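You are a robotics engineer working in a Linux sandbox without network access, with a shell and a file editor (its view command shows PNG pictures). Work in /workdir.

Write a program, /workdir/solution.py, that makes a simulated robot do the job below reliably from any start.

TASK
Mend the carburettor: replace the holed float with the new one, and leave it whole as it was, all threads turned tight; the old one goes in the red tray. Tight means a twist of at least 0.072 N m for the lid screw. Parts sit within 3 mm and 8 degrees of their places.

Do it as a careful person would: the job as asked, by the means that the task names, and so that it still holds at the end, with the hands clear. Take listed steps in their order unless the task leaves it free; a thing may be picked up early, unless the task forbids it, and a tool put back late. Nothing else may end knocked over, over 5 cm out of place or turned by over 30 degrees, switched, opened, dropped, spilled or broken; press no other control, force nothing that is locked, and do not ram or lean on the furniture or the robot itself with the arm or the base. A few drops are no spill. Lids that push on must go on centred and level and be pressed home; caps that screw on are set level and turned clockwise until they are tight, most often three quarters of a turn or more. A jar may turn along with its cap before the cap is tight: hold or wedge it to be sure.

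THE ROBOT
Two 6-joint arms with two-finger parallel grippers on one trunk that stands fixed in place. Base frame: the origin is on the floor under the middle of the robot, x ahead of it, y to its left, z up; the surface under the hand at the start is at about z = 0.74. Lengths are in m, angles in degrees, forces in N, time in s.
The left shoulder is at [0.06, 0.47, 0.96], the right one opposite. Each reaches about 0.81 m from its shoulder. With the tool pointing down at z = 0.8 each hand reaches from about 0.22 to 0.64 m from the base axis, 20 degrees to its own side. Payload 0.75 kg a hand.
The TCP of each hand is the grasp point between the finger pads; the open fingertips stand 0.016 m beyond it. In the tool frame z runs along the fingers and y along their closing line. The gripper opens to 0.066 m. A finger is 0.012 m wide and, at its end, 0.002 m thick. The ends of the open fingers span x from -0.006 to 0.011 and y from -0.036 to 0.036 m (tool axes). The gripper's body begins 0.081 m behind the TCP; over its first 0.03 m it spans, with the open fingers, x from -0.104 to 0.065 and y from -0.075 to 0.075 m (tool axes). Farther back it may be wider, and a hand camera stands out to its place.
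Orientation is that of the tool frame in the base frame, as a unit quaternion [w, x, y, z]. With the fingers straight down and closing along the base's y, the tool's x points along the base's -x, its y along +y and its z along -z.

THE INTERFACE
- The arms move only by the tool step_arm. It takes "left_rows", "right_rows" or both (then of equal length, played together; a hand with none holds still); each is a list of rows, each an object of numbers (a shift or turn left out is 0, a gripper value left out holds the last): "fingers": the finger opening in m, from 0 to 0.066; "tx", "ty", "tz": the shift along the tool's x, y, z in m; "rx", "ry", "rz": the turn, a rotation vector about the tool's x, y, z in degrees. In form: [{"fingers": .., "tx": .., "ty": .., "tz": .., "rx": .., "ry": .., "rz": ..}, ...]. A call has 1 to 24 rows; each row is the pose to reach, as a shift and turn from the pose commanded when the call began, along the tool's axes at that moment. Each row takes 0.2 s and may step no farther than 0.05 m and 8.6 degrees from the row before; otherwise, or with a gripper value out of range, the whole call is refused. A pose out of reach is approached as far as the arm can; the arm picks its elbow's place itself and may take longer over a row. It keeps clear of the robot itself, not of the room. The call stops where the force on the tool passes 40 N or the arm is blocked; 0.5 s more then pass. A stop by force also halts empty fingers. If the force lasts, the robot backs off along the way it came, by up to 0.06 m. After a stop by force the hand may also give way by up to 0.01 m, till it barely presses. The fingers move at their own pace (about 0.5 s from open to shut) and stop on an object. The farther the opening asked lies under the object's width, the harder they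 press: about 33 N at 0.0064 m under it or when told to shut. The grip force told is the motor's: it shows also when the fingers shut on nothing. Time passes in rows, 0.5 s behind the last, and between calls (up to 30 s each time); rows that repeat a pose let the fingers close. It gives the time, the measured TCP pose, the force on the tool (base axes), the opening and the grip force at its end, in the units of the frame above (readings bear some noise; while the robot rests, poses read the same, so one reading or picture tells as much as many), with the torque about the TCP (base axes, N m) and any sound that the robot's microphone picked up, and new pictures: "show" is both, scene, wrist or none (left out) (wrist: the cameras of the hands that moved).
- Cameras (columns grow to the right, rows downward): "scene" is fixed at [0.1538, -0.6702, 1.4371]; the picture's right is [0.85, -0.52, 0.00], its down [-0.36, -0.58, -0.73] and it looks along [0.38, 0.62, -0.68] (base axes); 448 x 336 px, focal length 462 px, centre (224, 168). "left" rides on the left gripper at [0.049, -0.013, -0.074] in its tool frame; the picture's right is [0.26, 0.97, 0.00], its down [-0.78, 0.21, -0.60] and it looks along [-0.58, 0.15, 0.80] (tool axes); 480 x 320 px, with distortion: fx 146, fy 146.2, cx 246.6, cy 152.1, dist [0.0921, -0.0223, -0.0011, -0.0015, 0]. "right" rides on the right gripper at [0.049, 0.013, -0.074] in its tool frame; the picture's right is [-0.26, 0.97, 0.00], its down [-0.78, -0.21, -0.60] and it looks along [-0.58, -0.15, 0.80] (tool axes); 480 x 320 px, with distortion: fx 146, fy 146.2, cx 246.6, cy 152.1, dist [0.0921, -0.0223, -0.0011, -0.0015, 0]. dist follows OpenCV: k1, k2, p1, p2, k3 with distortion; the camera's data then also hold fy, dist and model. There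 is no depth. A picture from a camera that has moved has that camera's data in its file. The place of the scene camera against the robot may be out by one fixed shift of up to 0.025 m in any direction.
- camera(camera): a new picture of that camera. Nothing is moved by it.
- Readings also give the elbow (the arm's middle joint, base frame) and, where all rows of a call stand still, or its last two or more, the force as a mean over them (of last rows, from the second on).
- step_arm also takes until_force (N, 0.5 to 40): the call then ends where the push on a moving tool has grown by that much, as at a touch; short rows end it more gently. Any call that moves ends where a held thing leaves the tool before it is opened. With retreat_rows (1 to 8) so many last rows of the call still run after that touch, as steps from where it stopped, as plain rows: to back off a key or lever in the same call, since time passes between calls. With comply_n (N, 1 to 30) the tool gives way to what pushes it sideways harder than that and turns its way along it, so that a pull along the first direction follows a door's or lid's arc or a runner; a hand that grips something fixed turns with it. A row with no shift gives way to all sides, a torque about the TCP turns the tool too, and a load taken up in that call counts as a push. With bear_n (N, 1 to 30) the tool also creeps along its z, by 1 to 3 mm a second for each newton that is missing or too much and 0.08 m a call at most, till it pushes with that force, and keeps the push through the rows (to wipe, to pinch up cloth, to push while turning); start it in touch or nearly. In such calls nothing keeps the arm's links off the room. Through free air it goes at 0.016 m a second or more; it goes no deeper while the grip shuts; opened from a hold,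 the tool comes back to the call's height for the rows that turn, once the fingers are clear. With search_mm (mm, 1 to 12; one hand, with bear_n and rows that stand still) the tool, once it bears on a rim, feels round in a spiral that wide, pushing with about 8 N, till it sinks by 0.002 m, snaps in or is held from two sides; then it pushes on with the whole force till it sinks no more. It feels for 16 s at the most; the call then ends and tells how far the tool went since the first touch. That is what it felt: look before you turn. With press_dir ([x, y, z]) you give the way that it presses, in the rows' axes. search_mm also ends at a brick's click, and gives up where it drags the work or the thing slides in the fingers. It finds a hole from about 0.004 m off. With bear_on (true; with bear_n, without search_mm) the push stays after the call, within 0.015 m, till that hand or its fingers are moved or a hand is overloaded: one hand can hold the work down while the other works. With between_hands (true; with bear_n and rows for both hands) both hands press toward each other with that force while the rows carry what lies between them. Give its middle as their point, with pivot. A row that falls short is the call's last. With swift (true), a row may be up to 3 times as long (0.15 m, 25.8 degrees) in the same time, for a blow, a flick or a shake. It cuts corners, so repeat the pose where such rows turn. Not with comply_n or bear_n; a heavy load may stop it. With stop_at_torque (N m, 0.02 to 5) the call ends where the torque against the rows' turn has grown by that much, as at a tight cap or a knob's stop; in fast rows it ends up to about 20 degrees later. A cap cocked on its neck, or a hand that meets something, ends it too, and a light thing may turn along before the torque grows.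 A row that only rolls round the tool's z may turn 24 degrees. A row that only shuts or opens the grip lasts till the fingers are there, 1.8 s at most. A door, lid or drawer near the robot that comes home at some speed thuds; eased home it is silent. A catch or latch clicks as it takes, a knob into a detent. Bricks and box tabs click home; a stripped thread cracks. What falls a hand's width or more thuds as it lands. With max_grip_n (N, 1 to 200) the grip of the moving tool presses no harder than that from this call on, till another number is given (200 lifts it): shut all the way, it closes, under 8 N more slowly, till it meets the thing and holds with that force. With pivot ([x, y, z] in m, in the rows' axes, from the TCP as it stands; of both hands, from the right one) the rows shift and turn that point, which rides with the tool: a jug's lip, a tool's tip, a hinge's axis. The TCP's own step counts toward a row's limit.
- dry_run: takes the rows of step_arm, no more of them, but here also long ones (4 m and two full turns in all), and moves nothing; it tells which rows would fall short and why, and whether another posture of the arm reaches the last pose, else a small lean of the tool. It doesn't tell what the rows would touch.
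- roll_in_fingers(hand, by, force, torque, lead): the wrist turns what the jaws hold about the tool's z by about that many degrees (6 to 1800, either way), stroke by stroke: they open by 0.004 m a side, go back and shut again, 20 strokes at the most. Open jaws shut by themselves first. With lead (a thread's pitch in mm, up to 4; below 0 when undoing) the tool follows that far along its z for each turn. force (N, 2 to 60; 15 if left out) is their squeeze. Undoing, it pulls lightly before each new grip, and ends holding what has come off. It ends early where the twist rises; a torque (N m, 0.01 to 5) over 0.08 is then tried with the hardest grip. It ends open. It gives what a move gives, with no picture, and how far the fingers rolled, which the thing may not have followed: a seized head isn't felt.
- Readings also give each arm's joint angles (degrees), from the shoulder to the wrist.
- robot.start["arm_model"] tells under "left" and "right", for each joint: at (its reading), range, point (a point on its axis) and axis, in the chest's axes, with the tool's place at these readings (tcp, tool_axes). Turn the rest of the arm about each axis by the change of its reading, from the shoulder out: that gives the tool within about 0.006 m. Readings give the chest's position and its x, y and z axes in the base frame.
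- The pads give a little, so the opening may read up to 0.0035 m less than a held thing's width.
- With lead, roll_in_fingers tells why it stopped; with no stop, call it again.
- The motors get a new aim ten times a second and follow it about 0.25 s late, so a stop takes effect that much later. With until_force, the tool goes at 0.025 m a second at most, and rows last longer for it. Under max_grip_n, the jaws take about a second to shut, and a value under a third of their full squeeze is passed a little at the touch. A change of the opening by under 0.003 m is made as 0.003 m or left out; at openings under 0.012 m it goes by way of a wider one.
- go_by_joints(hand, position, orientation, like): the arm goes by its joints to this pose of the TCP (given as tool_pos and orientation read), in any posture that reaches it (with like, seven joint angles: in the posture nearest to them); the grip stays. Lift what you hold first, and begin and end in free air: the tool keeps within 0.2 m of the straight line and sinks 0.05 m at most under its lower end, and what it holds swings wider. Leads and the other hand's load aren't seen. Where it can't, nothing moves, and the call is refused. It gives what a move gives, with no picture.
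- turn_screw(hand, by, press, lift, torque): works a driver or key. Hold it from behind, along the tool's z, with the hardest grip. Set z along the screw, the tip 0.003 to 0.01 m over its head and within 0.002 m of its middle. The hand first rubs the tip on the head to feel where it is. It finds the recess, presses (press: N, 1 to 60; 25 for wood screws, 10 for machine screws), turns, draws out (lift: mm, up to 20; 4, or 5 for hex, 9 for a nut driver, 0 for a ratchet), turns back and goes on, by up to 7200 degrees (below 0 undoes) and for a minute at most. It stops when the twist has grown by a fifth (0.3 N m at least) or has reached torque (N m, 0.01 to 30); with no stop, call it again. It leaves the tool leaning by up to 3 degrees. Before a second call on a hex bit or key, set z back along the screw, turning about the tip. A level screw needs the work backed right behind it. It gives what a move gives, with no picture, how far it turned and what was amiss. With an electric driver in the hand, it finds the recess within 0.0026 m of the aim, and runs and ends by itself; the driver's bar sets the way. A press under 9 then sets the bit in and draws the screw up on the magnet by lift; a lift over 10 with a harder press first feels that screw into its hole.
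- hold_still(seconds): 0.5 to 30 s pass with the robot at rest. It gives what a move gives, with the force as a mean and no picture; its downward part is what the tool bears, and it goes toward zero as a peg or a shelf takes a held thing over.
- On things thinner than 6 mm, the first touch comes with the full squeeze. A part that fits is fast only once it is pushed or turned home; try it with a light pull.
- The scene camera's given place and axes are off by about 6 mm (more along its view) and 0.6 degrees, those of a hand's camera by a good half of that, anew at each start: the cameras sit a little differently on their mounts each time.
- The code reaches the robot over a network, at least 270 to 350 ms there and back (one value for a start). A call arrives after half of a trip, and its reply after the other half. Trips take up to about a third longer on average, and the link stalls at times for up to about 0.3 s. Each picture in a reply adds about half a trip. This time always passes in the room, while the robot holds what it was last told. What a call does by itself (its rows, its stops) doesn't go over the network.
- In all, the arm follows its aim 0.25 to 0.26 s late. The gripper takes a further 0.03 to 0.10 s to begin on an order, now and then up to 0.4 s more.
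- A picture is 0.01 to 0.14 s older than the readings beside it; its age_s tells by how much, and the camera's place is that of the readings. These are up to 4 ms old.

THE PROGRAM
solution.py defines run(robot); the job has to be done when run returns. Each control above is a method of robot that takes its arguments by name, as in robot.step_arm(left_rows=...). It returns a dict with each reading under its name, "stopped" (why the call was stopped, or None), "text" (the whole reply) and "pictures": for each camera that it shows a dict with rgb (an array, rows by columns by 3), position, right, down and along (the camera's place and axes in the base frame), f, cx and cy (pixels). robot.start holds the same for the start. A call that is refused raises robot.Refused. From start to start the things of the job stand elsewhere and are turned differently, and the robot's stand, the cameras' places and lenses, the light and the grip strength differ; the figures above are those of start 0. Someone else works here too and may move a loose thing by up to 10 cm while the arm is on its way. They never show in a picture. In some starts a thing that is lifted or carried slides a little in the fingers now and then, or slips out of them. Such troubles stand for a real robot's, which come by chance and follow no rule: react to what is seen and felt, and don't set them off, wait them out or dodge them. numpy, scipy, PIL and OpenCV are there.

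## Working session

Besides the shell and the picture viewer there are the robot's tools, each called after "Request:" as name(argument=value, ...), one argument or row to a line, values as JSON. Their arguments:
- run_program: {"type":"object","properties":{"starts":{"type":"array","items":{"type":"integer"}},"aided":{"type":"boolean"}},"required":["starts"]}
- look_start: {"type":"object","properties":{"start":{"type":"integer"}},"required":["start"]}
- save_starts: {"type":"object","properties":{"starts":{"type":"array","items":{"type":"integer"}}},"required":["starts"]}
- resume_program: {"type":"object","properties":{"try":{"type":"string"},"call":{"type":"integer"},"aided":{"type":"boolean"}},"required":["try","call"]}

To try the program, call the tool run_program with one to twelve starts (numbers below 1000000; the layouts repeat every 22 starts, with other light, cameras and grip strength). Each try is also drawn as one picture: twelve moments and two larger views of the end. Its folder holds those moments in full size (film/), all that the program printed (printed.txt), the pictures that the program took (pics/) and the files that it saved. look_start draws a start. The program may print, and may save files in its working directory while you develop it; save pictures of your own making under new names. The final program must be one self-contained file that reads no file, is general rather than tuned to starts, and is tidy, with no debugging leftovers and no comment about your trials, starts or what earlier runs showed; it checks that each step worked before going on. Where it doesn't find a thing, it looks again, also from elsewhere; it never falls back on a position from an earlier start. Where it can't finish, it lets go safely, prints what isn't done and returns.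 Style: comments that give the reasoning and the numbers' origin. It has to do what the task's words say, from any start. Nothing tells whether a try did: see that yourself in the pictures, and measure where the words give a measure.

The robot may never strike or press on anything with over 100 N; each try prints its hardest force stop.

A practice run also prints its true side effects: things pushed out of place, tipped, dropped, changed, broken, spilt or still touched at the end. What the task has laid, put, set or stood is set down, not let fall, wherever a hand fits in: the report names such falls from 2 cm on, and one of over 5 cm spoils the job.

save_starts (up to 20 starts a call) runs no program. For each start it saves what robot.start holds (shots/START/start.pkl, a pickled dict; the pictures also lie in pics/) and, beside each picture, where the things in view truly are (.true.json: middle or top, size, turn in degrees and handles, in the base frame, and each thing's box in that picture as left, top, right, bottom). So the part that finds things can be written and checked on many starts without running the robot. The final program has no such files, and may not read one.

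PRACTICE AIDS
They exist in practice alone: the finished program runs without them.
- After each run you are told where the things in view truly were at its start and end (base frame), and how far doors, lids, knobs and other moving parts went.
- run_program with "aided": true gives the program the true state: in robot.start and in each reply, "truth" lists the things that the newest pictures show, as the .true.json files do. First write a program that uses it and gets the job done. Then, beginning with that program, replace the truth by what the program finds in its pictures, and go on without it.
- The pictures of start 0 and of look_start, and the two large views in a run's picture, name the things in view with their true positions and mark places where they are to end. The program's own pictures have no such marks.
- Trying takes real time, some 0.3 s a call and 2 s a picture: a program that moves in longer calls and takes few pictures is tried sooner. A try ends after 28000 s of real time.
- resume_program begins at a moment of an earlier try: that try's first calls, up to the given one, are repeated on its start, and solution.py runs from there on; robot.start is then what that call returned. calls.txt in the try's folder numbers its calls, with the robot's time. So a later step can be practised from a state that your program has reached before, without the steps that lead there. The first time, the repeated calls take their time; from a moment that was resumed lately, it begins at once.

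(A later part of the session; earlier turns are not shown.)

```bash
cd /workdir; cat src/e_things.py
```

```text
# --------------------------------------------------------------------- things

class Thing:
    """A loose thing: its shape, how it is gripped, and where it is."""

    def __init__(self, name, solids, grip_height=0.0, pad=(0, 0, 0), width=0.0, opening=0.0):
        self.name, self.solids = name, solids
        self.grip_height = grip_height * MM  # this point of its axis goes to ...
        self.pad = np.array(pad) * MM        # ... this point between the fingertips
        self.width, self.opening = width * MM, opening * MM
        self.points = np.vstack([solid.points for solid in solids])
        self.foot = -self.points[:, 2].min()  # how far it reaches below its frame
        self.size = np.ptp(self.points, axis=0)
        self.radius = np.linalg.norm(self.points[:, :2], axis=1).max()
        self.pose = None   # where it stands, if that is known
        self.hold = None   # its pose in the tool, while a hand has it
        self.yaw = 0.0     # as last seen, to tell its two alike ends apart
        self.seated = False   # in its place on the carburettor
        self.dropped = False  # so that it may lie any way up

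    def grip_point(self, T):
        return apply(T, (0, 0, self.grip_height))


class Screw(Thing):
    PITCH = 0.7 * MM   # an M4 thread
    TRAVEL = 3.5 * MM  # how far the head rises until the thread lets go

    def __init__(self, side):
        # The fingertips, which are centred at x = 3 mm, come down to 1.7 mm above the head's under face.
        super().__init__("left screw" if side > 0 else "right screw", SCREW, 3.7, (3, 0, 14), 7.7, 14)
        self.side = side
        self.lift = 0.0    # of its head over the lid
        self.owed = None   # slow strokes that it still needs to be tight
        self.arm = None    # the one that turns it
        self.in_block = False


class Bench:
    """What is known of the bench and the things on it, and how the hand cameras find it out."""

    CELL = 5 * MM
    EXTENT = 0.36  # things farther from the carburettor belong to another job
    # Points to look at, round the carburettor, when searching.
    VIEWS = MM * np.array([(0, 0), (20, 130), (30, -150), (-130, 0), (110, 120), (110, -90),
                           (-120, 160), (-100, -200), (40, 240), (60, -260)])

    def __init__(self):
        self.lid = Thing("lid", LID, 17, (2, 0, 11), 22.5, 40)
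        self.old_float = Thing("holed float", DULL_FLOAT, 40, (2, 0, 9), 10.2, 25)
        self.new_float = Thing("new float", FLOAT, 40, (2, 0, 9), 10.2, 30)
        self.block = Thing("screw block", BLOCK)
        self.tray = Thing("red tray", TRAY)
        self.screws = [Screw(-1), Screw(1)]
        self.things = [self.lid, self.old_float, self.new_float, self.block, self.tray, *self.screws]
        self.lid.pose, self.old_float.pose = SEAT, FLOAT_SEAT
        for thing in (self.lid, self.old_float, *self.screws):
            thing.seated = True
        xs, ys = np.arange(-0.3, 0.2, self.CELL), np.arange(-0.35, 0.35, self.CELL)
        self.cells = np.stack(np.meshgrid(xs, ys, [0.0], indexing="ij"), -1)[:, :, 0]
        self.bare = np.zeros(self.cells.shape[:2], bool)

    # -- where things are

    def lid_hole(self, screw):
        return SEAT @ shift(y=screw.side * SCREW_Y * MM, z=LID_TOP * MM)

    def block_hole(self, screw):
        return self.block.pose @ shift(x=screw.side * BLOCK_HOLE * MM, z=BLOCK_TOP * MM)

    def in_tray(self, T):
        return self.tray.pose is not None and TRAY_BOTTOM.lies_under((inverse(self.tray.pose) @ T)[:3, 3])

    def resting(self, thing, T, floor=0.0):
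        """A pose raised or lowered until the thing just touches the bench, the base plate, the tray or a `floor`."""
        if thing.width and not floor:
            floor = MM * (TRAY_FLOOR if self.in_tray(T) else PLATE_TOP * BODY[0].lies_under(T[:3, 3]))
        return shift(z=floor - apply(T, thing.points)[:, 2].min()) @ T

    def place_of(self, arm, thing):
        if thing is arm.held:
            return arm.tool() @ thing.hold
        if thing in self.screws and thing.seated:
            return self.lid_hole(thing) @ shift(z=thing.lift)
        if thing in self.screws and thing.in_block and self.block.pose is not None:
            return self.block_hole(thing) @ shift(z=BLOCK_LIFT * MM)
        return thing.pose

    def solids(self, arm, *without):
        """The known things in the frame of an arm's camera."""
        to_camera = inverse(arm.camera())
        places = [(thing, self.place_of(arm, thing)) for thing in self.things if thing not in without]
        return [(solid, to_camera @ T) for thing, T in places if T is not None for solid in thing.solids]

    def surroundings(self, arm, *without):
        """All that may hide something or stand behind it."""
        to_camera = inverse(arm.camera())
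        return self.solids(arm, *without) + [(solid, to_camera) for solid in BODY] + arm.fingers()

    # -- looking

    def locate(self, arm, picture, reaches):
        """Learn the arm's true pose from the carburettor, which is bolted down."""
        if self.lid.seated:
            return arm.locate(picture, BODY + moved(LID, self.lid.pose), self.solids(arm, self.lid), reaches)
        return arm.locate(picture, BODY, self.solids(arm), reaches)

    def look(self, arm):
        picture = arm.look()
        picture.located = any(self.locate(arm, picture, reaches).used for reaches in ((4, 3, 2), (9, 6, 4, 3, 2)))
        picture.masks = colour_masks(picture, arm.camera())
        if arm.tool()[2, 3] > 0.13:
            self.map_bare(arm, picture)
        return picture

    def find_carburettor(self, arm):
        """Put the work frame on the blue patch that has the carburettor's outline.

        The engine's base and the leaflet's drawings are blue too, but fail the outline.
        """
        picture, camera = arm.look(), arm.camera()
        blue = colour_masks(picture, camera)["blue"]
        best, most, origins = None, 40, [arm.origin]
        for plate, length, width in patches(picture, camera, blue, 0.005, gap=9):
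            if 0.07 < length < 0.2 and width > 0.04:
                origins.append(arm.origin + (plate[:3, 3] - BODY[0].points.mean(0)) * (1, 1, 0))
        for origin in origins:
            trial = copy.copy(arm)
            trial.origin = origin
            fit = self.locate(trial, picture, (12, 8, 5, 3, 2))
            if fit.used and fit.matched > most:
                best, most = trial, fit.matched
        if best:
            arm.origin, arm.error, arm.doubt = best.origin, best.error, best.doubt
        return best is not None

    def fit_thing(self, arm, picture, thing, guess, reaches):
        """The pose of a thing near a guess and how much outline bears it out; None if it isn't there."""
        # The arm's idea of the bench's height and level is better than what a small outline tells of them.
        spread, needed, share = [0.005, 0.005, 0.15, 8 * MM, 8 * MM, 0.3 * MM], 12, 0.6
        if thing.dropped:  # with more freedom, wrong poses fit more easily
            spread, needed, share = [0.1, 0.1, 0.3, 5 * MM, 5 * MM, 1.5 * MM], 18, 0.7
        riders = [screw for screw in self.screws if screw.in_block] if thing is self.block else []
        others, to_camera = self.surroundings(arm, thing, *riders), inverse(arm.camera())
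        if self.in_tray(guess):
            others = [(TRAY_BOTTOM if solid in TRAY else solid, T) for solid, T in others]

        def place(v):
            return shift(*v[3:]) @ guess @ small_move(v * (1, 1, 1, 0, 0, 0))

        fit = fit_model(picture, thing.solids, lambda v: to_camera @ place(v), spread, others, reaches)
        scene = [(solid, to_camera @ place(fit.values)) for solid in thing.solids] + others
        if fit.matched >= needed and fit.share >= share and colour_share(picture, scene, len(thing.solids)) >= 0.55:
            return place(fit.values), fit.matched * fit.share ** 2
        return None

    def guesses(self, arm, picture, thing):
        """Poses in which a thing might make the patches of its colour."""
        long_way = 90 * (thing.size[1] > thing.size[0] + MM)
        mask = picture.masks[thing.solids[0].colour]
        for floor, extent in [(0, self.EXTENT)] + [(RIM * MM, 0.04)] * thing.dropped:
            for patch, length, width in patches(picture, arm.camera(), mask, floor + thing.size[2] / 2):
                sizes = np.array([length, width]) / np.sort(thing.size[:2])[::-1]
                if 0.6 < sizes.min() and sizes.max() < 2.2 and np.linalg.norm(patch[:2, 3]) < extent:
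                    yaw = thing.yaw + wrap(yaw_of(patch) - long_way - thing.yaw, 180)
                    lying = [turn("z", heading) @ turn("y", 90) @ shift(z=-0.4 * thing.size[2])
                             for heading in range(0, 360, 30)]
                    for T in [turn("z", yaw)] + lying * thing.dropped:
                        yield self.resting(thing, shift(*patch[:3, 3]) @ T, floor)

    def dropped_lid_guesses(self, arm, picture):
        """The poses of the lid that best cover the grey round a speck of brass, which may be its nipple.

        Much on the bench is grey, and the lid may lie right against it.
        """
        # On its side the lid rests on its boss and a straight edge of its flange.
        upright = [turn("z", self.lid.yaw + yaw) for yaw in range(-90, 90, 15)]
        lying = [turn("z", heading) @ turn("y", 121) @ turn("z", roll)
                 for heading in range(0, 360, 15) for roll in (-32, 0, 32)]
        poses = [self.resting(self.lid, T) for T in upright + lying]
        poses = np.array(poses + [SEAT @ T for T in upright] * (self.in_chamber(arm, picture) is self.lid))
        nipples, camera = poses[:, :3] @ np.r_[NIPPLE.points.mean(0), 1], arm.camera()
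        light = picture.rgb.mean(2)
        grey = picture.masks["grey"] & (light > 0.7 * np.median(light[picture.masks["bench"]]))
        best = []
        for ray in picture.rays(brass_specks(picture, grey)) @ camera[:3, :3].T:
            guesses = []
            for T, nipple in zip(poses, nipples):
                T = shift(*camera[:3, 3] + ray * (nipple[2] - camera[2, 3]) / ray[2] - nipple) @ T
                if ray[2] < 0 and np.linalg.norm(T[:2, 3]) < (self.EXTENT if T[2, 3] < 0.04 else 0.025):
                    guesses.append((shape_score(picture, grey, LID[:-1], inverse(camera) @ T), T))
            best += sorted(guesses, key=lambda guess: -guess[0])[:4]
        best = [T for _, T in sorted(best, key=lambda guess: -guess[0])[:16]]
        return [self.resting(self.lid, T) if T[2, 3] < 0.04 else T for T in best]

    def in_chamber(self, arm, picture):
        """Which thing shows in the chamber's mouth, by its colour against that of the flange; None if it is empty."""
        points = MM * np.array([ring(radius, RIM) for radius in (21, 14, 10, 6)])
        pixels = picture.project(apply(inverse(arm.camera()), points))
        if not picture.shows(pixels).all() or first_hits(picture.rays(pixels[-1]), arm.fingers())[0].max() >= 0:
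            return None
        colours = picture.sample(pixels)
        light, yellow = colours.mean(2), -chroma(colours)[..., 1]
        yellower = np.percentile(yellow[1:], 65) - np.median(yellow[0])
        if yellower > 0.11:
            return self.new_float if yellower > 0.45 else self.old_float
        return self.lid if np.median(light[1:]) > 0.6 * np.median(light[0]) else None

    def spot(self, arm, picture, thing):
        """Find a loose thing: where it was last, or else anywhere in the picture."""
        def fits(guesses, reaches):
            return [fit for fit in (self.fit_thing(arm, picture, thing, T, reaches) for T in guesses) if fit]

        found = []
        if thing.pose is not None and not thing.dropped:
            found = fits([self.resting(thing, shift(*thing.pose[:3, 3]) @ turn("z", thing.yaw))], (6, 4, 3, 2))
        if thing is self.lid and thing.dropped:
            found = fits(self.dropped_lid_guesses(arm, picture), (6, 4, 3, 2))
        elif thing.dropped and self.in_chamber(arm, picture) is thing:
            found = [(FLOAT_SEAT, 1)]
        elif not found:
            found = fits(self.guesses(arm, picture, thing), (8, 5, 3, 2))
        if found:
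            thing.pose = max(found, key=lambda fit: fit[1])[0]
            thing.yaw = yaw_of(thing.pose)
        return bool(found)

    def search(self, arm, thing):
        """Look round the bench for a thing, beginning where it was last; returns whether it was found."""
        def seen_at(point, height):
            arm.travel(arm.view_of(point, height), fingers=None if arm.held else 0.02)
            return self.spot(arm, self.look(arm), thing)

        last = [] if thing.pose is None else [thing.pose[:2, 3]]
        for point in last + list(self.VIEWS):
            # Which way up a thing lies is sure only from close above.
            if seen_at(point, 0.2) and (not thing.dropped or seen_at(thing.pose[:2, 3], 0.15)):
                return True
        thing.pose = None
        return False

    def fit_hold(self, arm, picture):
        """Measure how the held thing sits in the fingers. The pads leave it free to slide and to tip between them."""
        thing = arm.held
        about = shift(*thing.pad)
        # Tipping and sliding along the line of sight look much alike, so it counts
        # as upright as it was picked up unless that leaves the outline unexplained.
        stages = [(0.015, (3, 2, 2)), (0.3, (8, 5, 3, 2, 2))]
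        others, needed = self.surroundings(arm, thing), 15
        if thing is self.lid:
            stages, needed = [(tipping, (6,) + reaches) for tipping, reaches in stages], 30

        def hold(v):
            return about @ small_move(v) @ inverse(about) @ thing.hold

        for tipping, reaches in stages:
            spread = [0.003, tipping, 0.12 if thing is self.lid else 0.01, 2 * MM, 0.3 * MM, 1.2 * MM]
            fit = fit_model(picture, thing.solids, lambda v: inverse(arm.mount) @ hold(v), spread, others, reaches, 2.0)
            if fit.matched >= needed and fit.share >= 0.6:
                thing.hold = hold(fit.values)
                return True
        return False

    def spot_lid(self, arm):
        """Measure how the lid lies on the chamber, to about a degree; returns whether it lies flat."""
        picture, lid, fits = arm.look(), self.lid, []
        lid.seated, last = False, lid.pose
        for yaw in (0, -12, 12, -24, 24, -36, 36):
            trial, lid.pose = copy.copy(arm), SEAT @ turn("z", yaw)
            if self.locate(trial, picture, (6, 4, 3, 2)).used:
                seen = inverse(trial.camera()) @ lid.pose
                fit = fit_model(picture, LID, lambda v: seen @ small_move(v), [0.05, 0.05, 0.15, 1.5 * MM, 1.5 * MM, 2 * MM],
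                                self.surroundings(trial, lid), (7, 4, 3, 2, 2))
                fits.append((fit.share * (fit.matched >= 25), turn("z", yaw) @ small_move(fit.values), trial))
                if fits[-1][0] > 0.9:
                    break
        share, off, trial = max(fits, key=lambda fit: fit[0], default=(0, None, None))
        lid.seated, lid.pose = True, last
        if share < 0.6:
            return False
        arm.error, arm.doubt = trial.error, trial.doubt
        flat = tilt_of(off) < 3 and np.linalg.norm(off[:3, 3]) < 2 * MM
        lid.pose = SEAT @ (turn("z", yaw_of(off)) if flat else off)
        return flat

    def head_lift(self, arm, picture, hole):
        """How far a screw's head stands over the mouth of a hole, to about 0.5 mm; None if there is no head."""
        poses = [hole @ shift(x=x, z=z) for x in MM * np.arange(-1.5, 1.6, 0.3) for z in MM * np.arange(-3, 9, 0.2)]
        T = match_screw(picture, arm.camera(), poses, 0.0)
        return None if T is None else T[2, 3] - hole[2, 3]

    def spot_screw(self, arm, picture, screw):
        """Find a parked screw within 6 mm of where it should stand; returns whether it is there."""
        for reach in (6 * MM, 1 * MM):
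            steps = np.linspace(-reach, reach, 15)
            T = match_screw(picture, arm.camera(), [shift(x, y) @ screw.pose for x in steps for y in steps],
                            MM * (BLOCK_LIFT if screw.in_block else SHANK))
            if T is None:
                return False
            screw.pose = T
        return True

    def fit_screw_hold(self, arm, picture):
        """Measure where along the pads the held screw sits. It is too small for its tipping to show."""
        screw = arm.held
        holds = [shift(x=x) @ screw.hold for x in MM * np.arange(-4, 4.1, 0.2)]
        hold = match_screw(picture, arm.mount, holds, SHANK * MM)
        screw.hold = screw.hold if hold is None else hold

    # -- free room

    def map_bare(self, arm, picture):
        """Note which cells of the bench show nothing but bench."""
        points = apply(inverse(arm.camera()), self.cells.reshape(-1, 3))
        pixels = picture.project(points)
        seen = np.flatnonzero(picture.shows(pixels) & (points[:, 2] > 0.1) & (np.linalg.norm(points, axis=1) < 0.45))
        solids = self.surroundings(arm)
        for margin in ((5, 5), (5, -5), (-5, 5), (-5, -5), (0, 0)):  # known things' edges blur into the bench
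            seen = seen[first_hits(picture.rays(pixels[seen] + margin), solids)[0] < 0]
        # The screwdriver's shaft mirrors the bench's colour, but shows as a thin line.
        light = picture.rgb.mean(2).astype(np.uint8)
        line = np.abs(np.log((cv2.GaussianBlur(light, (3, 3), 0) + 10.0) / (cv2.medianBlur(light, 15) + 10.0))) > 0.2
        plain = cv2.erode((picture.masks["bench"] & ~line).astype(np.uint8), np.ones((3, 3), np.uint8))
        columns, rows = pixels[seen].round().astype(int).T
        self.bare.flat[seen] = plain[rows, columns]

    def room(self, moving):
        """For each cell, the distance to the nearest thing other than `moving`, or to what hasn't been seen."""
        room = cv2.distanceTransform(np.pad(self.bare, 1).astype(np.uint8), cv2.DIST_L2, 5)[1:-1, 1:-1] * self.CELL
        for thing in self.things:
            if thing is not moving and thing.pose is not None:
                beyond = np.abs(apply(inverse(thing.pose), self.cells)[..., :2]) - thing.size[:2] / 2
                room = np.minimum(room, np.linalg.norm(np.maximum(beyond, 0), axis=-1))
        return room

    def free_spot(self, thing, arms, lean=0.0, hand=(0.0, 0.0, 0.0)):
        """A free place for a thing, as easy as may be for the given arms to reach.

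        The first arm sets it down, leaning outward by `lean`, with its gripper's body `hand` away from the place.
        """
        room, needed = self.room(thing), max(thing.radius, 0.025) + 0.01
        near, hand_near = (np.linalg.norm(self.cells + way - BODY[0].points.mean(0), axis=-1) for way in (0, hand))
        # The hand needs more room beside the carburettor, which is taller than the fingers are long.
        cost = 0.3 * near + 3 * np.maximum(0.14 - np.minimum(near, hand_near), 0) - np.minimum(room, needed + 0.025)
        cost += sum(3 * np.maximum(arm.distance(self.cells) - UPRIGHT_REACH + 0.02, 0) for arm in arms)
        # Nearer than this, the leaning hand would come in line with the forearm, where the wrist cannot steer.
        cost += 9 * np.maximum(0.3 + 0.0085 * lean - arms[0].distance(self.cells), 0)
        cost[(room < needed) | (self.cells[..., 0] > 0.04)] = np.inf  # the leaflet stands behind
        if np.isinf(cost.min()):
            return None
        return shift(*self.cells.reshape(-1, 3)[np.argmin(cost)]) @ shift(z=thing.foot)
```

```bash
cd /workdir; sed -n 1,330p src/f_job.py
```

```text
# -------------------------------------------------------------------- the job

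class Job:
    """Takes the carburettor apart and puts it together again, one arm at a time."""

    STEEPEST = 38          # lean of the fingers, in degrees, at which the hand still clears the bench
    STEEPEST_IN_BORE = 24  # and at which they still fit into the chamber beside the float's stem
    STROKE = 88.0          # degrees; further round, the fingers would meet the lid's boss
    RISE = Screw.PITCH * STROKE / 360

    def __init__(self, robot):
        self.arms = [Arm(robot, "right"), Arm(robot, "left")]
        self.bench = Bench()
        self.arm = None  # the one that is over the bench
        self.calibrated = []

    # -- arms

    def park(self, arm):
        """Draw an arm back to its own side, well over the bench."""
        point = np.array([0.25, 0.38 * arm.side, BENCH_HEIGHT + 0.26]) - arm.origin + arm.error[6:9]
        arm.travel(hand_pose(point, 0))

    def other_arm(self):
        return next(arm for arm in self.arms if arm is not self.arm)

    def use(self, arm):
        """Make room for an arm, and calibrate it the first time."""
        if arm is not self.arm:
            self.park(self.arm or self.arms[1])
            self.arm = arm
        if arm not in self.calibrated:
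            self.calibrate(arm)
            self.calibrated.append(arm)
        return arm

    def calibrate(self, arm):
        """Find the camera's place on the hand, and then the hand's place by the carburettor."""
        points = [(0.02, 0)] if self.calibrated else [(0.46, -0.1), (0.46, -0.25), (0.46, 0.05), (0.36, -0.1)]
        nominal, best = arm.mount, 0.0
        for tries, (swing, point) in enumerate(itertools.product((0, 35, -35, 15, -15), points)):
            arm.travel(arm.view_of(point, 0.22, swing))
            if best < 0.65:
                shots = []
                for opening in (OPEN, 0.042, 0.02):
                    arm.set_fingers(opening)
                    shots.append((arm.look(), arm.opening))
                mount, matched = fit_mount(nominal, shots)
                if matched > best:
                    arm.mount, best = mount, matched
            # A true fit explains two thirds of the fingers' outline or more, unless the light is very poor.
            if best > 0.62 - 0.06 * tries and self.bench.find_carburettor(arm):
                break
        else:
            raise Failure("the carburettor is nowhere to be seen")
        # Views from other sides tell the joints' offsets from one another.
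        for height, swing in ((0.17, -50 * arm.side), (0.15, 0), (0.19, 40 * arm.side)):
            arm.travel(arm.view_of((0.02, 0), height, swing))
            if not self.bench.look(arm).located and not self.bench.find_carburettor(arm):
                raise Failure("the carburettor cannot be made out from close by")

    def survey(self):
        bench, (right, left) = self.bench, self.arms
        self.use(right)
        left.origin = right.origin - right.error[6:9]
        for point in bench.VIEWS[1:4]:
            right.travel(right.view_of(point, 0.2))
            picture = bench.look(right)
            for thing in (bench.tray, bench.new_float, bench.block):
                bench.spot(right, picture, thing)
        for thing in (bench.tray, bench.new_float):
            if thing.pose is None:
                self.find(thing)
        # Each screw goes to the arm that reaches it upright, or else to the right one.
        for screw in bench.screws:
            screw.arm = min(self.arms, key=lambda arm: max(arm.distance(bench.lid_hole(screw)[:3, 3]), 0.6))

    def find(self, thing):
        """Search for a thing with the arm at work, and then, if its hand is free, with the other."""
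        for arm in [self.arm] if self.arm.held else [self.arm, self.other_arm(), self.arm]:
            if self.bench.search(self.use(arm), thing):
                return
            thing.dropped = thing.width > 0  # it may have been knocked over
        raise Failure(f"the {thing.name} is nowhere to be seen")

    def over_chamber(self, arm):
        """Go to where the camera looks straight down on the chamber, which then shows clear of the fingers."""
        arm.travel(arm.within_reach(hand_pose((0, -0.035 * arm.side, 0.135), -90 * arm.side)))

    def confirm(self, picture, thing):
        """Make sure that a thing on the bench is still where the hand is making for."""
        planned = thing.pose
        if not self.bench.spot(self.arm, picture, thing):
            self.find(thing)
            raise Mishap(f"the {thing.name} was not where it had been")
        if np.linalg.norm((thing.pose - planned)[:3, 3]) > 0.025:
            raise Mishap(f"the {thing.name} has been moved")

    def persist(self, step, *arguments):
        """Do a step, and after a mishap free the hand and begin it again."""
        for _ in range(5):
            try:
                return step(*arguments)
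            except Mishap as mishap:
                trouble = mishap
                print(f"Trying again: {mishap}.")
                self.free_hand()
        raise Failure(str(trouble))

    def rise(self, arm, height):
        """Raise the hand straight up."""
        arm.move(arm.within_reach(shift(z=height) @ arm.tool()), pace=0.005)

    def free_hand(self):
        """Set down whatever the hand holds, and raise it."""
        arm = self.arm
        if not arm.held:
            arm.set_fingers(max(arm.opening, 0.014))
        self.rise(arm, 0.02)
        if arm.held and arm.held not in self.bench.screws:
            self.set_aside(arm)

    # -- carrying

    def hand_yaw(self, arm, thing, T):
        """How the hand is turned at a thing's pose: leaning outward then reaches farthest."""
        if thing in self.bench.screws:
            return -90 * arm.side
        if thing is self.bench.lid and max(arm.distance([T[:2, 3], (0, 0)])) < UPRIGHT_REACH + 0.015:
            return yaw_of(T) - 90 * arm.side  # the camera is then over an ear, and sees how the lid is turned
        return arm.bearing(T[:3, 3])

    def lean_for(self, arm, thing, T):
        """The least lean at which an arm can lift a thing straight up from a pose, and some to spare."""
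        yaw = self.hand_yaw(arm, thing, T)
        point = thing.grip_point(T) + (0, 0, 0.045)
        for lean in range(0, self.STEEPEST + 1, 2):
            if arm.posture(hand_pose(point, yaw, lean, thing.pad)) is not None:
                return lean + 2 * (lean > 0)
        return np.inf

    def grip(self, arm, thing, T):
        """Shut the fingers on a thing that stands at a pose, and note how it sits in them."""
        arm.set_fingers(0)
        if abs(arm.opening - thing.width) > 0.0025:
            arm.set_fingers(thing.opening)
            raise Mishap(f"the fingers missed the {thing.name}")
        self.take_up(arm, thing, T, thing.grip_point(T))
        thing.dropped = False

    def take_up(self, arm, thing, T, point, free=(1, 0, 1)):
        """Note a hold. The pads centre the gripped point, and leave the thing's axis only its `free` parts."""
        point, seen = apply(inverse(T), point), inverse(arm.tool()) @ T
        hinge = np.cross(seen[:3, 2], unit(seen[:3, 2] * free))
        aligned = turn(hinge, np.degrees(np.arcsin(np.linalg.norm(hinge)))) @ seen
        thing.hold = pose(aligned[:3, :3], apply(seen, point) * (1, 0, 1)) @ shift(*-point)
        thing.pose, thing.seated, arm.held = None, False, thing

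    def release(self, arm):
        """Open the fingers and lift them off; returns the thing."""
        thing, arm.held = arm.held, None
        T = arm.tool() @ thing.hold
        thing.yaw = yaw_of(T)
        thing.pose = shift(*T[:3, 3]) @ turn("z", thing.yaw)
        arm.set_fingers(thing.width + 0.014)
        self.rise(arm, 0.025)
        return thing

    def pick(self, arm, thing, lean):
        def target():
            return hand_pose(thing.grip_point(thing.pose), self.hand_yaw(arm, thing, thing.pose), lean, thing.pad)

        self.use(arm)
        arm.travel(arm.within_reach(arm.above(target(), 0.075)), fingers=thing.opening)
        for height in (0.028, 0.018):
            picture = self.bench.look(arm)
            if not thing.seated:
                self.confirm(picture, thing)
            arm.move(arm.above(target(), height), pace=0.008)
        arm.move(target(), pace=0.004)
        self.grip(arm, thing, thing.pose)
        self.rise(arm, 0.045)

    def holding_at(self, arm, T, yaw=None):
        """The tool's pose that brings the held thing to T, or turned about T's axis so that the hand has `yaw`."""
        tool = T @ inverse(arm.held.hold)
        if yaw is not None:
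            tool = T @ turn("z", yaw - yaw_of(tool @ DOWN)) @ inverse(arm.held.hold)
        return tool

    def lower(self, arm, target):
        """Bring the tool down to a pose, or until it rests; returns how far above the pose that is.

        The arm is soft, so aiming 2 or 4 mm too deep presses with only as many newtons.
        """
        for beyond in (0.002, 0.004):
            arm.move(arm.above(target, -beyond), pace=0.003, touching=True)
            height = arm.tip(arm.tool())[2] - arm.tip(target)[2]
            if not 1.2 * MM < height < 4 * MM or arm.force[2] > 6:  # friction alone reads up to 5 N
                break
        return height

    def set_down(self, arm, T, yaw):
        target = arm.within_reach(self.holding_at(arm, T, yaw))
        arm.move(arm.above(target, 0.016), pace=0.01)
        self.bench.look(arm)
        self.lower(arm, target)
        arm.relax()
        self.release(arm).pose[2, 3] = T[2, 3]

    def set_aside(self, arm, takers=()):
        """Stand the held thing on a free spot, within easy reach of the arms that will need it."""
        bench, thing, spot = self.bench, arm.held, None
        for point in bench.VIEWS:
            last, spot = spot, bench.free_spot(thing, [arm, *takers], min(tilt_of(DOWN @ thing.hold), self.STEEPEST))
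            if spot is None:
                arm.travel(arm.view_of(point, 0.2))
            elif last is not None and np.linalg.norm((spot - last)[:3, 3]) < 0.03:
                break  # it is still free when seen from above it
            else:
                above = self.holding_at(arm, shift(z=0.115) @ spot, self.hand_yaw(arm, thing, spot))
                arm.travel(arm.within_reach(above))
            bench.look(arm)
        else:
            raise Failure(f"there is no room to set the {thing.name} down")
        self.set_down(arm, spot, self.hand_yaw(arm, thing, spot))

    def put_in_tray(self, arm):
        bench, tray = self.bench, self.bench.tray
        for _ in range(3):
            planned = tray.pose
            yaw = arm.bearing(planned[:3, 3])
            arm.travel(arm.within_reach(self.holding_at(arm, shift(z=0.09) @ planned, yaw)))
            if not bench.spot(arm, bench.look(arm), tray):
                self.find(tray)
            if np.linalg.norm((tray.pose - planned)[:3, 3]) < 0.02:
                break
        floor = tray.pose @ shift(z=TRAY_FLOOR * MM)
        if arm.posture(self.holding_at(arm, floor, yaw)) is None:
            floor = shift(*-0.02 * unit(arm.offset(floor[:3, 3]))) @ floor  # 8 mm are still left to the wall
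        if arm.posture(self.holding_at(arm, floor, yaw)) is None:
            raise Mishap("the tray is out of this hand's reach")
        self.set_down(arm, floor, yaw)
        self.confirm(bench.look(arm), bench.old_float)

    def fit_in(self, arm, seat, depth, yaw):
        """Lower the held thing straight into the chamber, which it enters by `depth`."""
        bench, thing = self.bench, arm.held

        def target(height):
            return arm.within_reach(self.holding_at(arm, shift(z=height) @ seat, yaw))

        # A deep part is tried in the mouth first, so that a miss presses no harder.
        entered = depth - 0.004
        arm.travel(arm.above(target(entered), 0.035))
        for _ in range(4):
            bench.fit_hold(arm, bench.look(arm))
            arm.move(arm.above(target(entered), 0.016), pace=0.004)
            picture = bench.look(arm)
            bench.fit_hold(arm, picture)
            if picture.located and self.lower(arm, target(entered)) < 2.5 * MM and (
                    not entered or self.lower(arm, target(0)) < 4 * MM):
                self.release(arm)
                thing.pose, thing.seated = seat, True
                return
            self.rise(arm, (target(depth + 0.005) - arm.tool())[2, 3])
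            arm.move(arm.above(target(entered), 0.035))
        raise Mishap(f"the {thing.name} will not go in")

    def carry(self, thing, goal, put):
        """Bring a thing to the pose goal() and put(arm) it there; by way of the bench if no arm reaches both."""
        for _ in range(3):
            self.find_upright(thing)
            leans = {arm: (self.lean_for(arm, thing, thing.pose), self.lean_for(arm, thing, goal()))
                     for arm in self.arms}
            arm = min(self.arms, key=lambda a: max(leans[a]) + 5 * (a is not self.arm))
            in_bore = thing.seated or np.linalg.norm(goal()[:2, 3]) < MM
            if max(leans[arm]) <= (self.STEEPEST_IN_BORE if in_bore else self.STEEPEST):
                self.pick(arm, thing, max(leans[arm]))
                return put(arm)
            self.move_aside(thing, [min(self.arms, key=lambda a: leans[a][1])])
        raise Failure(f"neither arm can bring the {thing.name} to its place")

    def move_aside(self, thing, takers):
        """Move a thing to a free spot within easy reach of the arms that will need it."""
        self.find_upright(thing)
        leans = {arm: self.lean_for(arm, thing, thing.pose) for arm in self.arms}
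        arm = min(self.arms, key=lambda a: leans[a] + 5 * (a is not self.arm))
        if np.isinf(leans[arm]):
            raise Failure(f"the {thing.name} is out of reach")
        spot = self.bench.free_spot(thing, [arm, *takers], leans[arm])
        lean = leans[arm] if spot is None else np.clip(self.lean_for(arm, thing, spot), leans[arm], self.STEEPEST)
        self.pick(arm, thing, lean)
        self.set_aside(arm, takers)

    # -- things that have fallen

    def find_upright(self, thing):
        """See to it that a thing's place is known and that it stands the right way up."""
        for _ in range(5):
            if thing.pose is None or thing.dropped:
                self.find(thing)
            if tilt_of(thing.pose) < 45:
                return
            self.stand_up(thing)
        raise Failure(f"the {thing.name} will not stand up")

    def side_grip(self, arm, thing):
        """The tool's pose at the stem of a lying float, or with its pads on the upper edge of the lid's flange."""
        T = thing.pose
        heading, bearing = np.degrees(np.arctan2(T[1, 2], T[0, 2])), arm.bearing(T[:3, 3])
        place = shift(*thing.grip_point(T))
        if thing is self.bench.lid:
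            # Leaning half as far as the flange does, the hand still clears the carburettor.
            level = np.cross((0, 0, 1), T[:3, 2])
            place = shift(*T[:3, 3] + 19 * MM * unit(np.cross(T[:3, 2], level))) @ turn(level, (tilt_of(T) - 90) / 2)
            heading -= 90 * arm.side
        return place @ hand_pose((0, 0, 0), bearing + np.clip(wrap(heading - bearing), -155, 155), 0, thing.pad)

    def stand_up(self, thing):
        """Pick up a thing that lies on its side, and set it down with the hand leaning so far that it rights itself."""
        bench, is_lid = self.bench, thing is self.bench.lid
        arm = self.use(min(self.arms, key=lambda a: a.distance(thing.pose[:3, 3]) + 0.02 * (a is not self.arm)))
        arm.travel(arm.view_of(thing.pose[:3, 3], 0.135), fingers=0.03)
        self.confirm(bench.look(arm), thing)
        # It will lean crosswise to the arm, where the wrist steers best, with its body toward the robot's middle.
        across = arm.bearing((0, 0)) + 90 * arm.side
        spot = bench.free_spot(thing, [arm], hand=apply(turn("z", across), (-0.1, 0, 0)))
```

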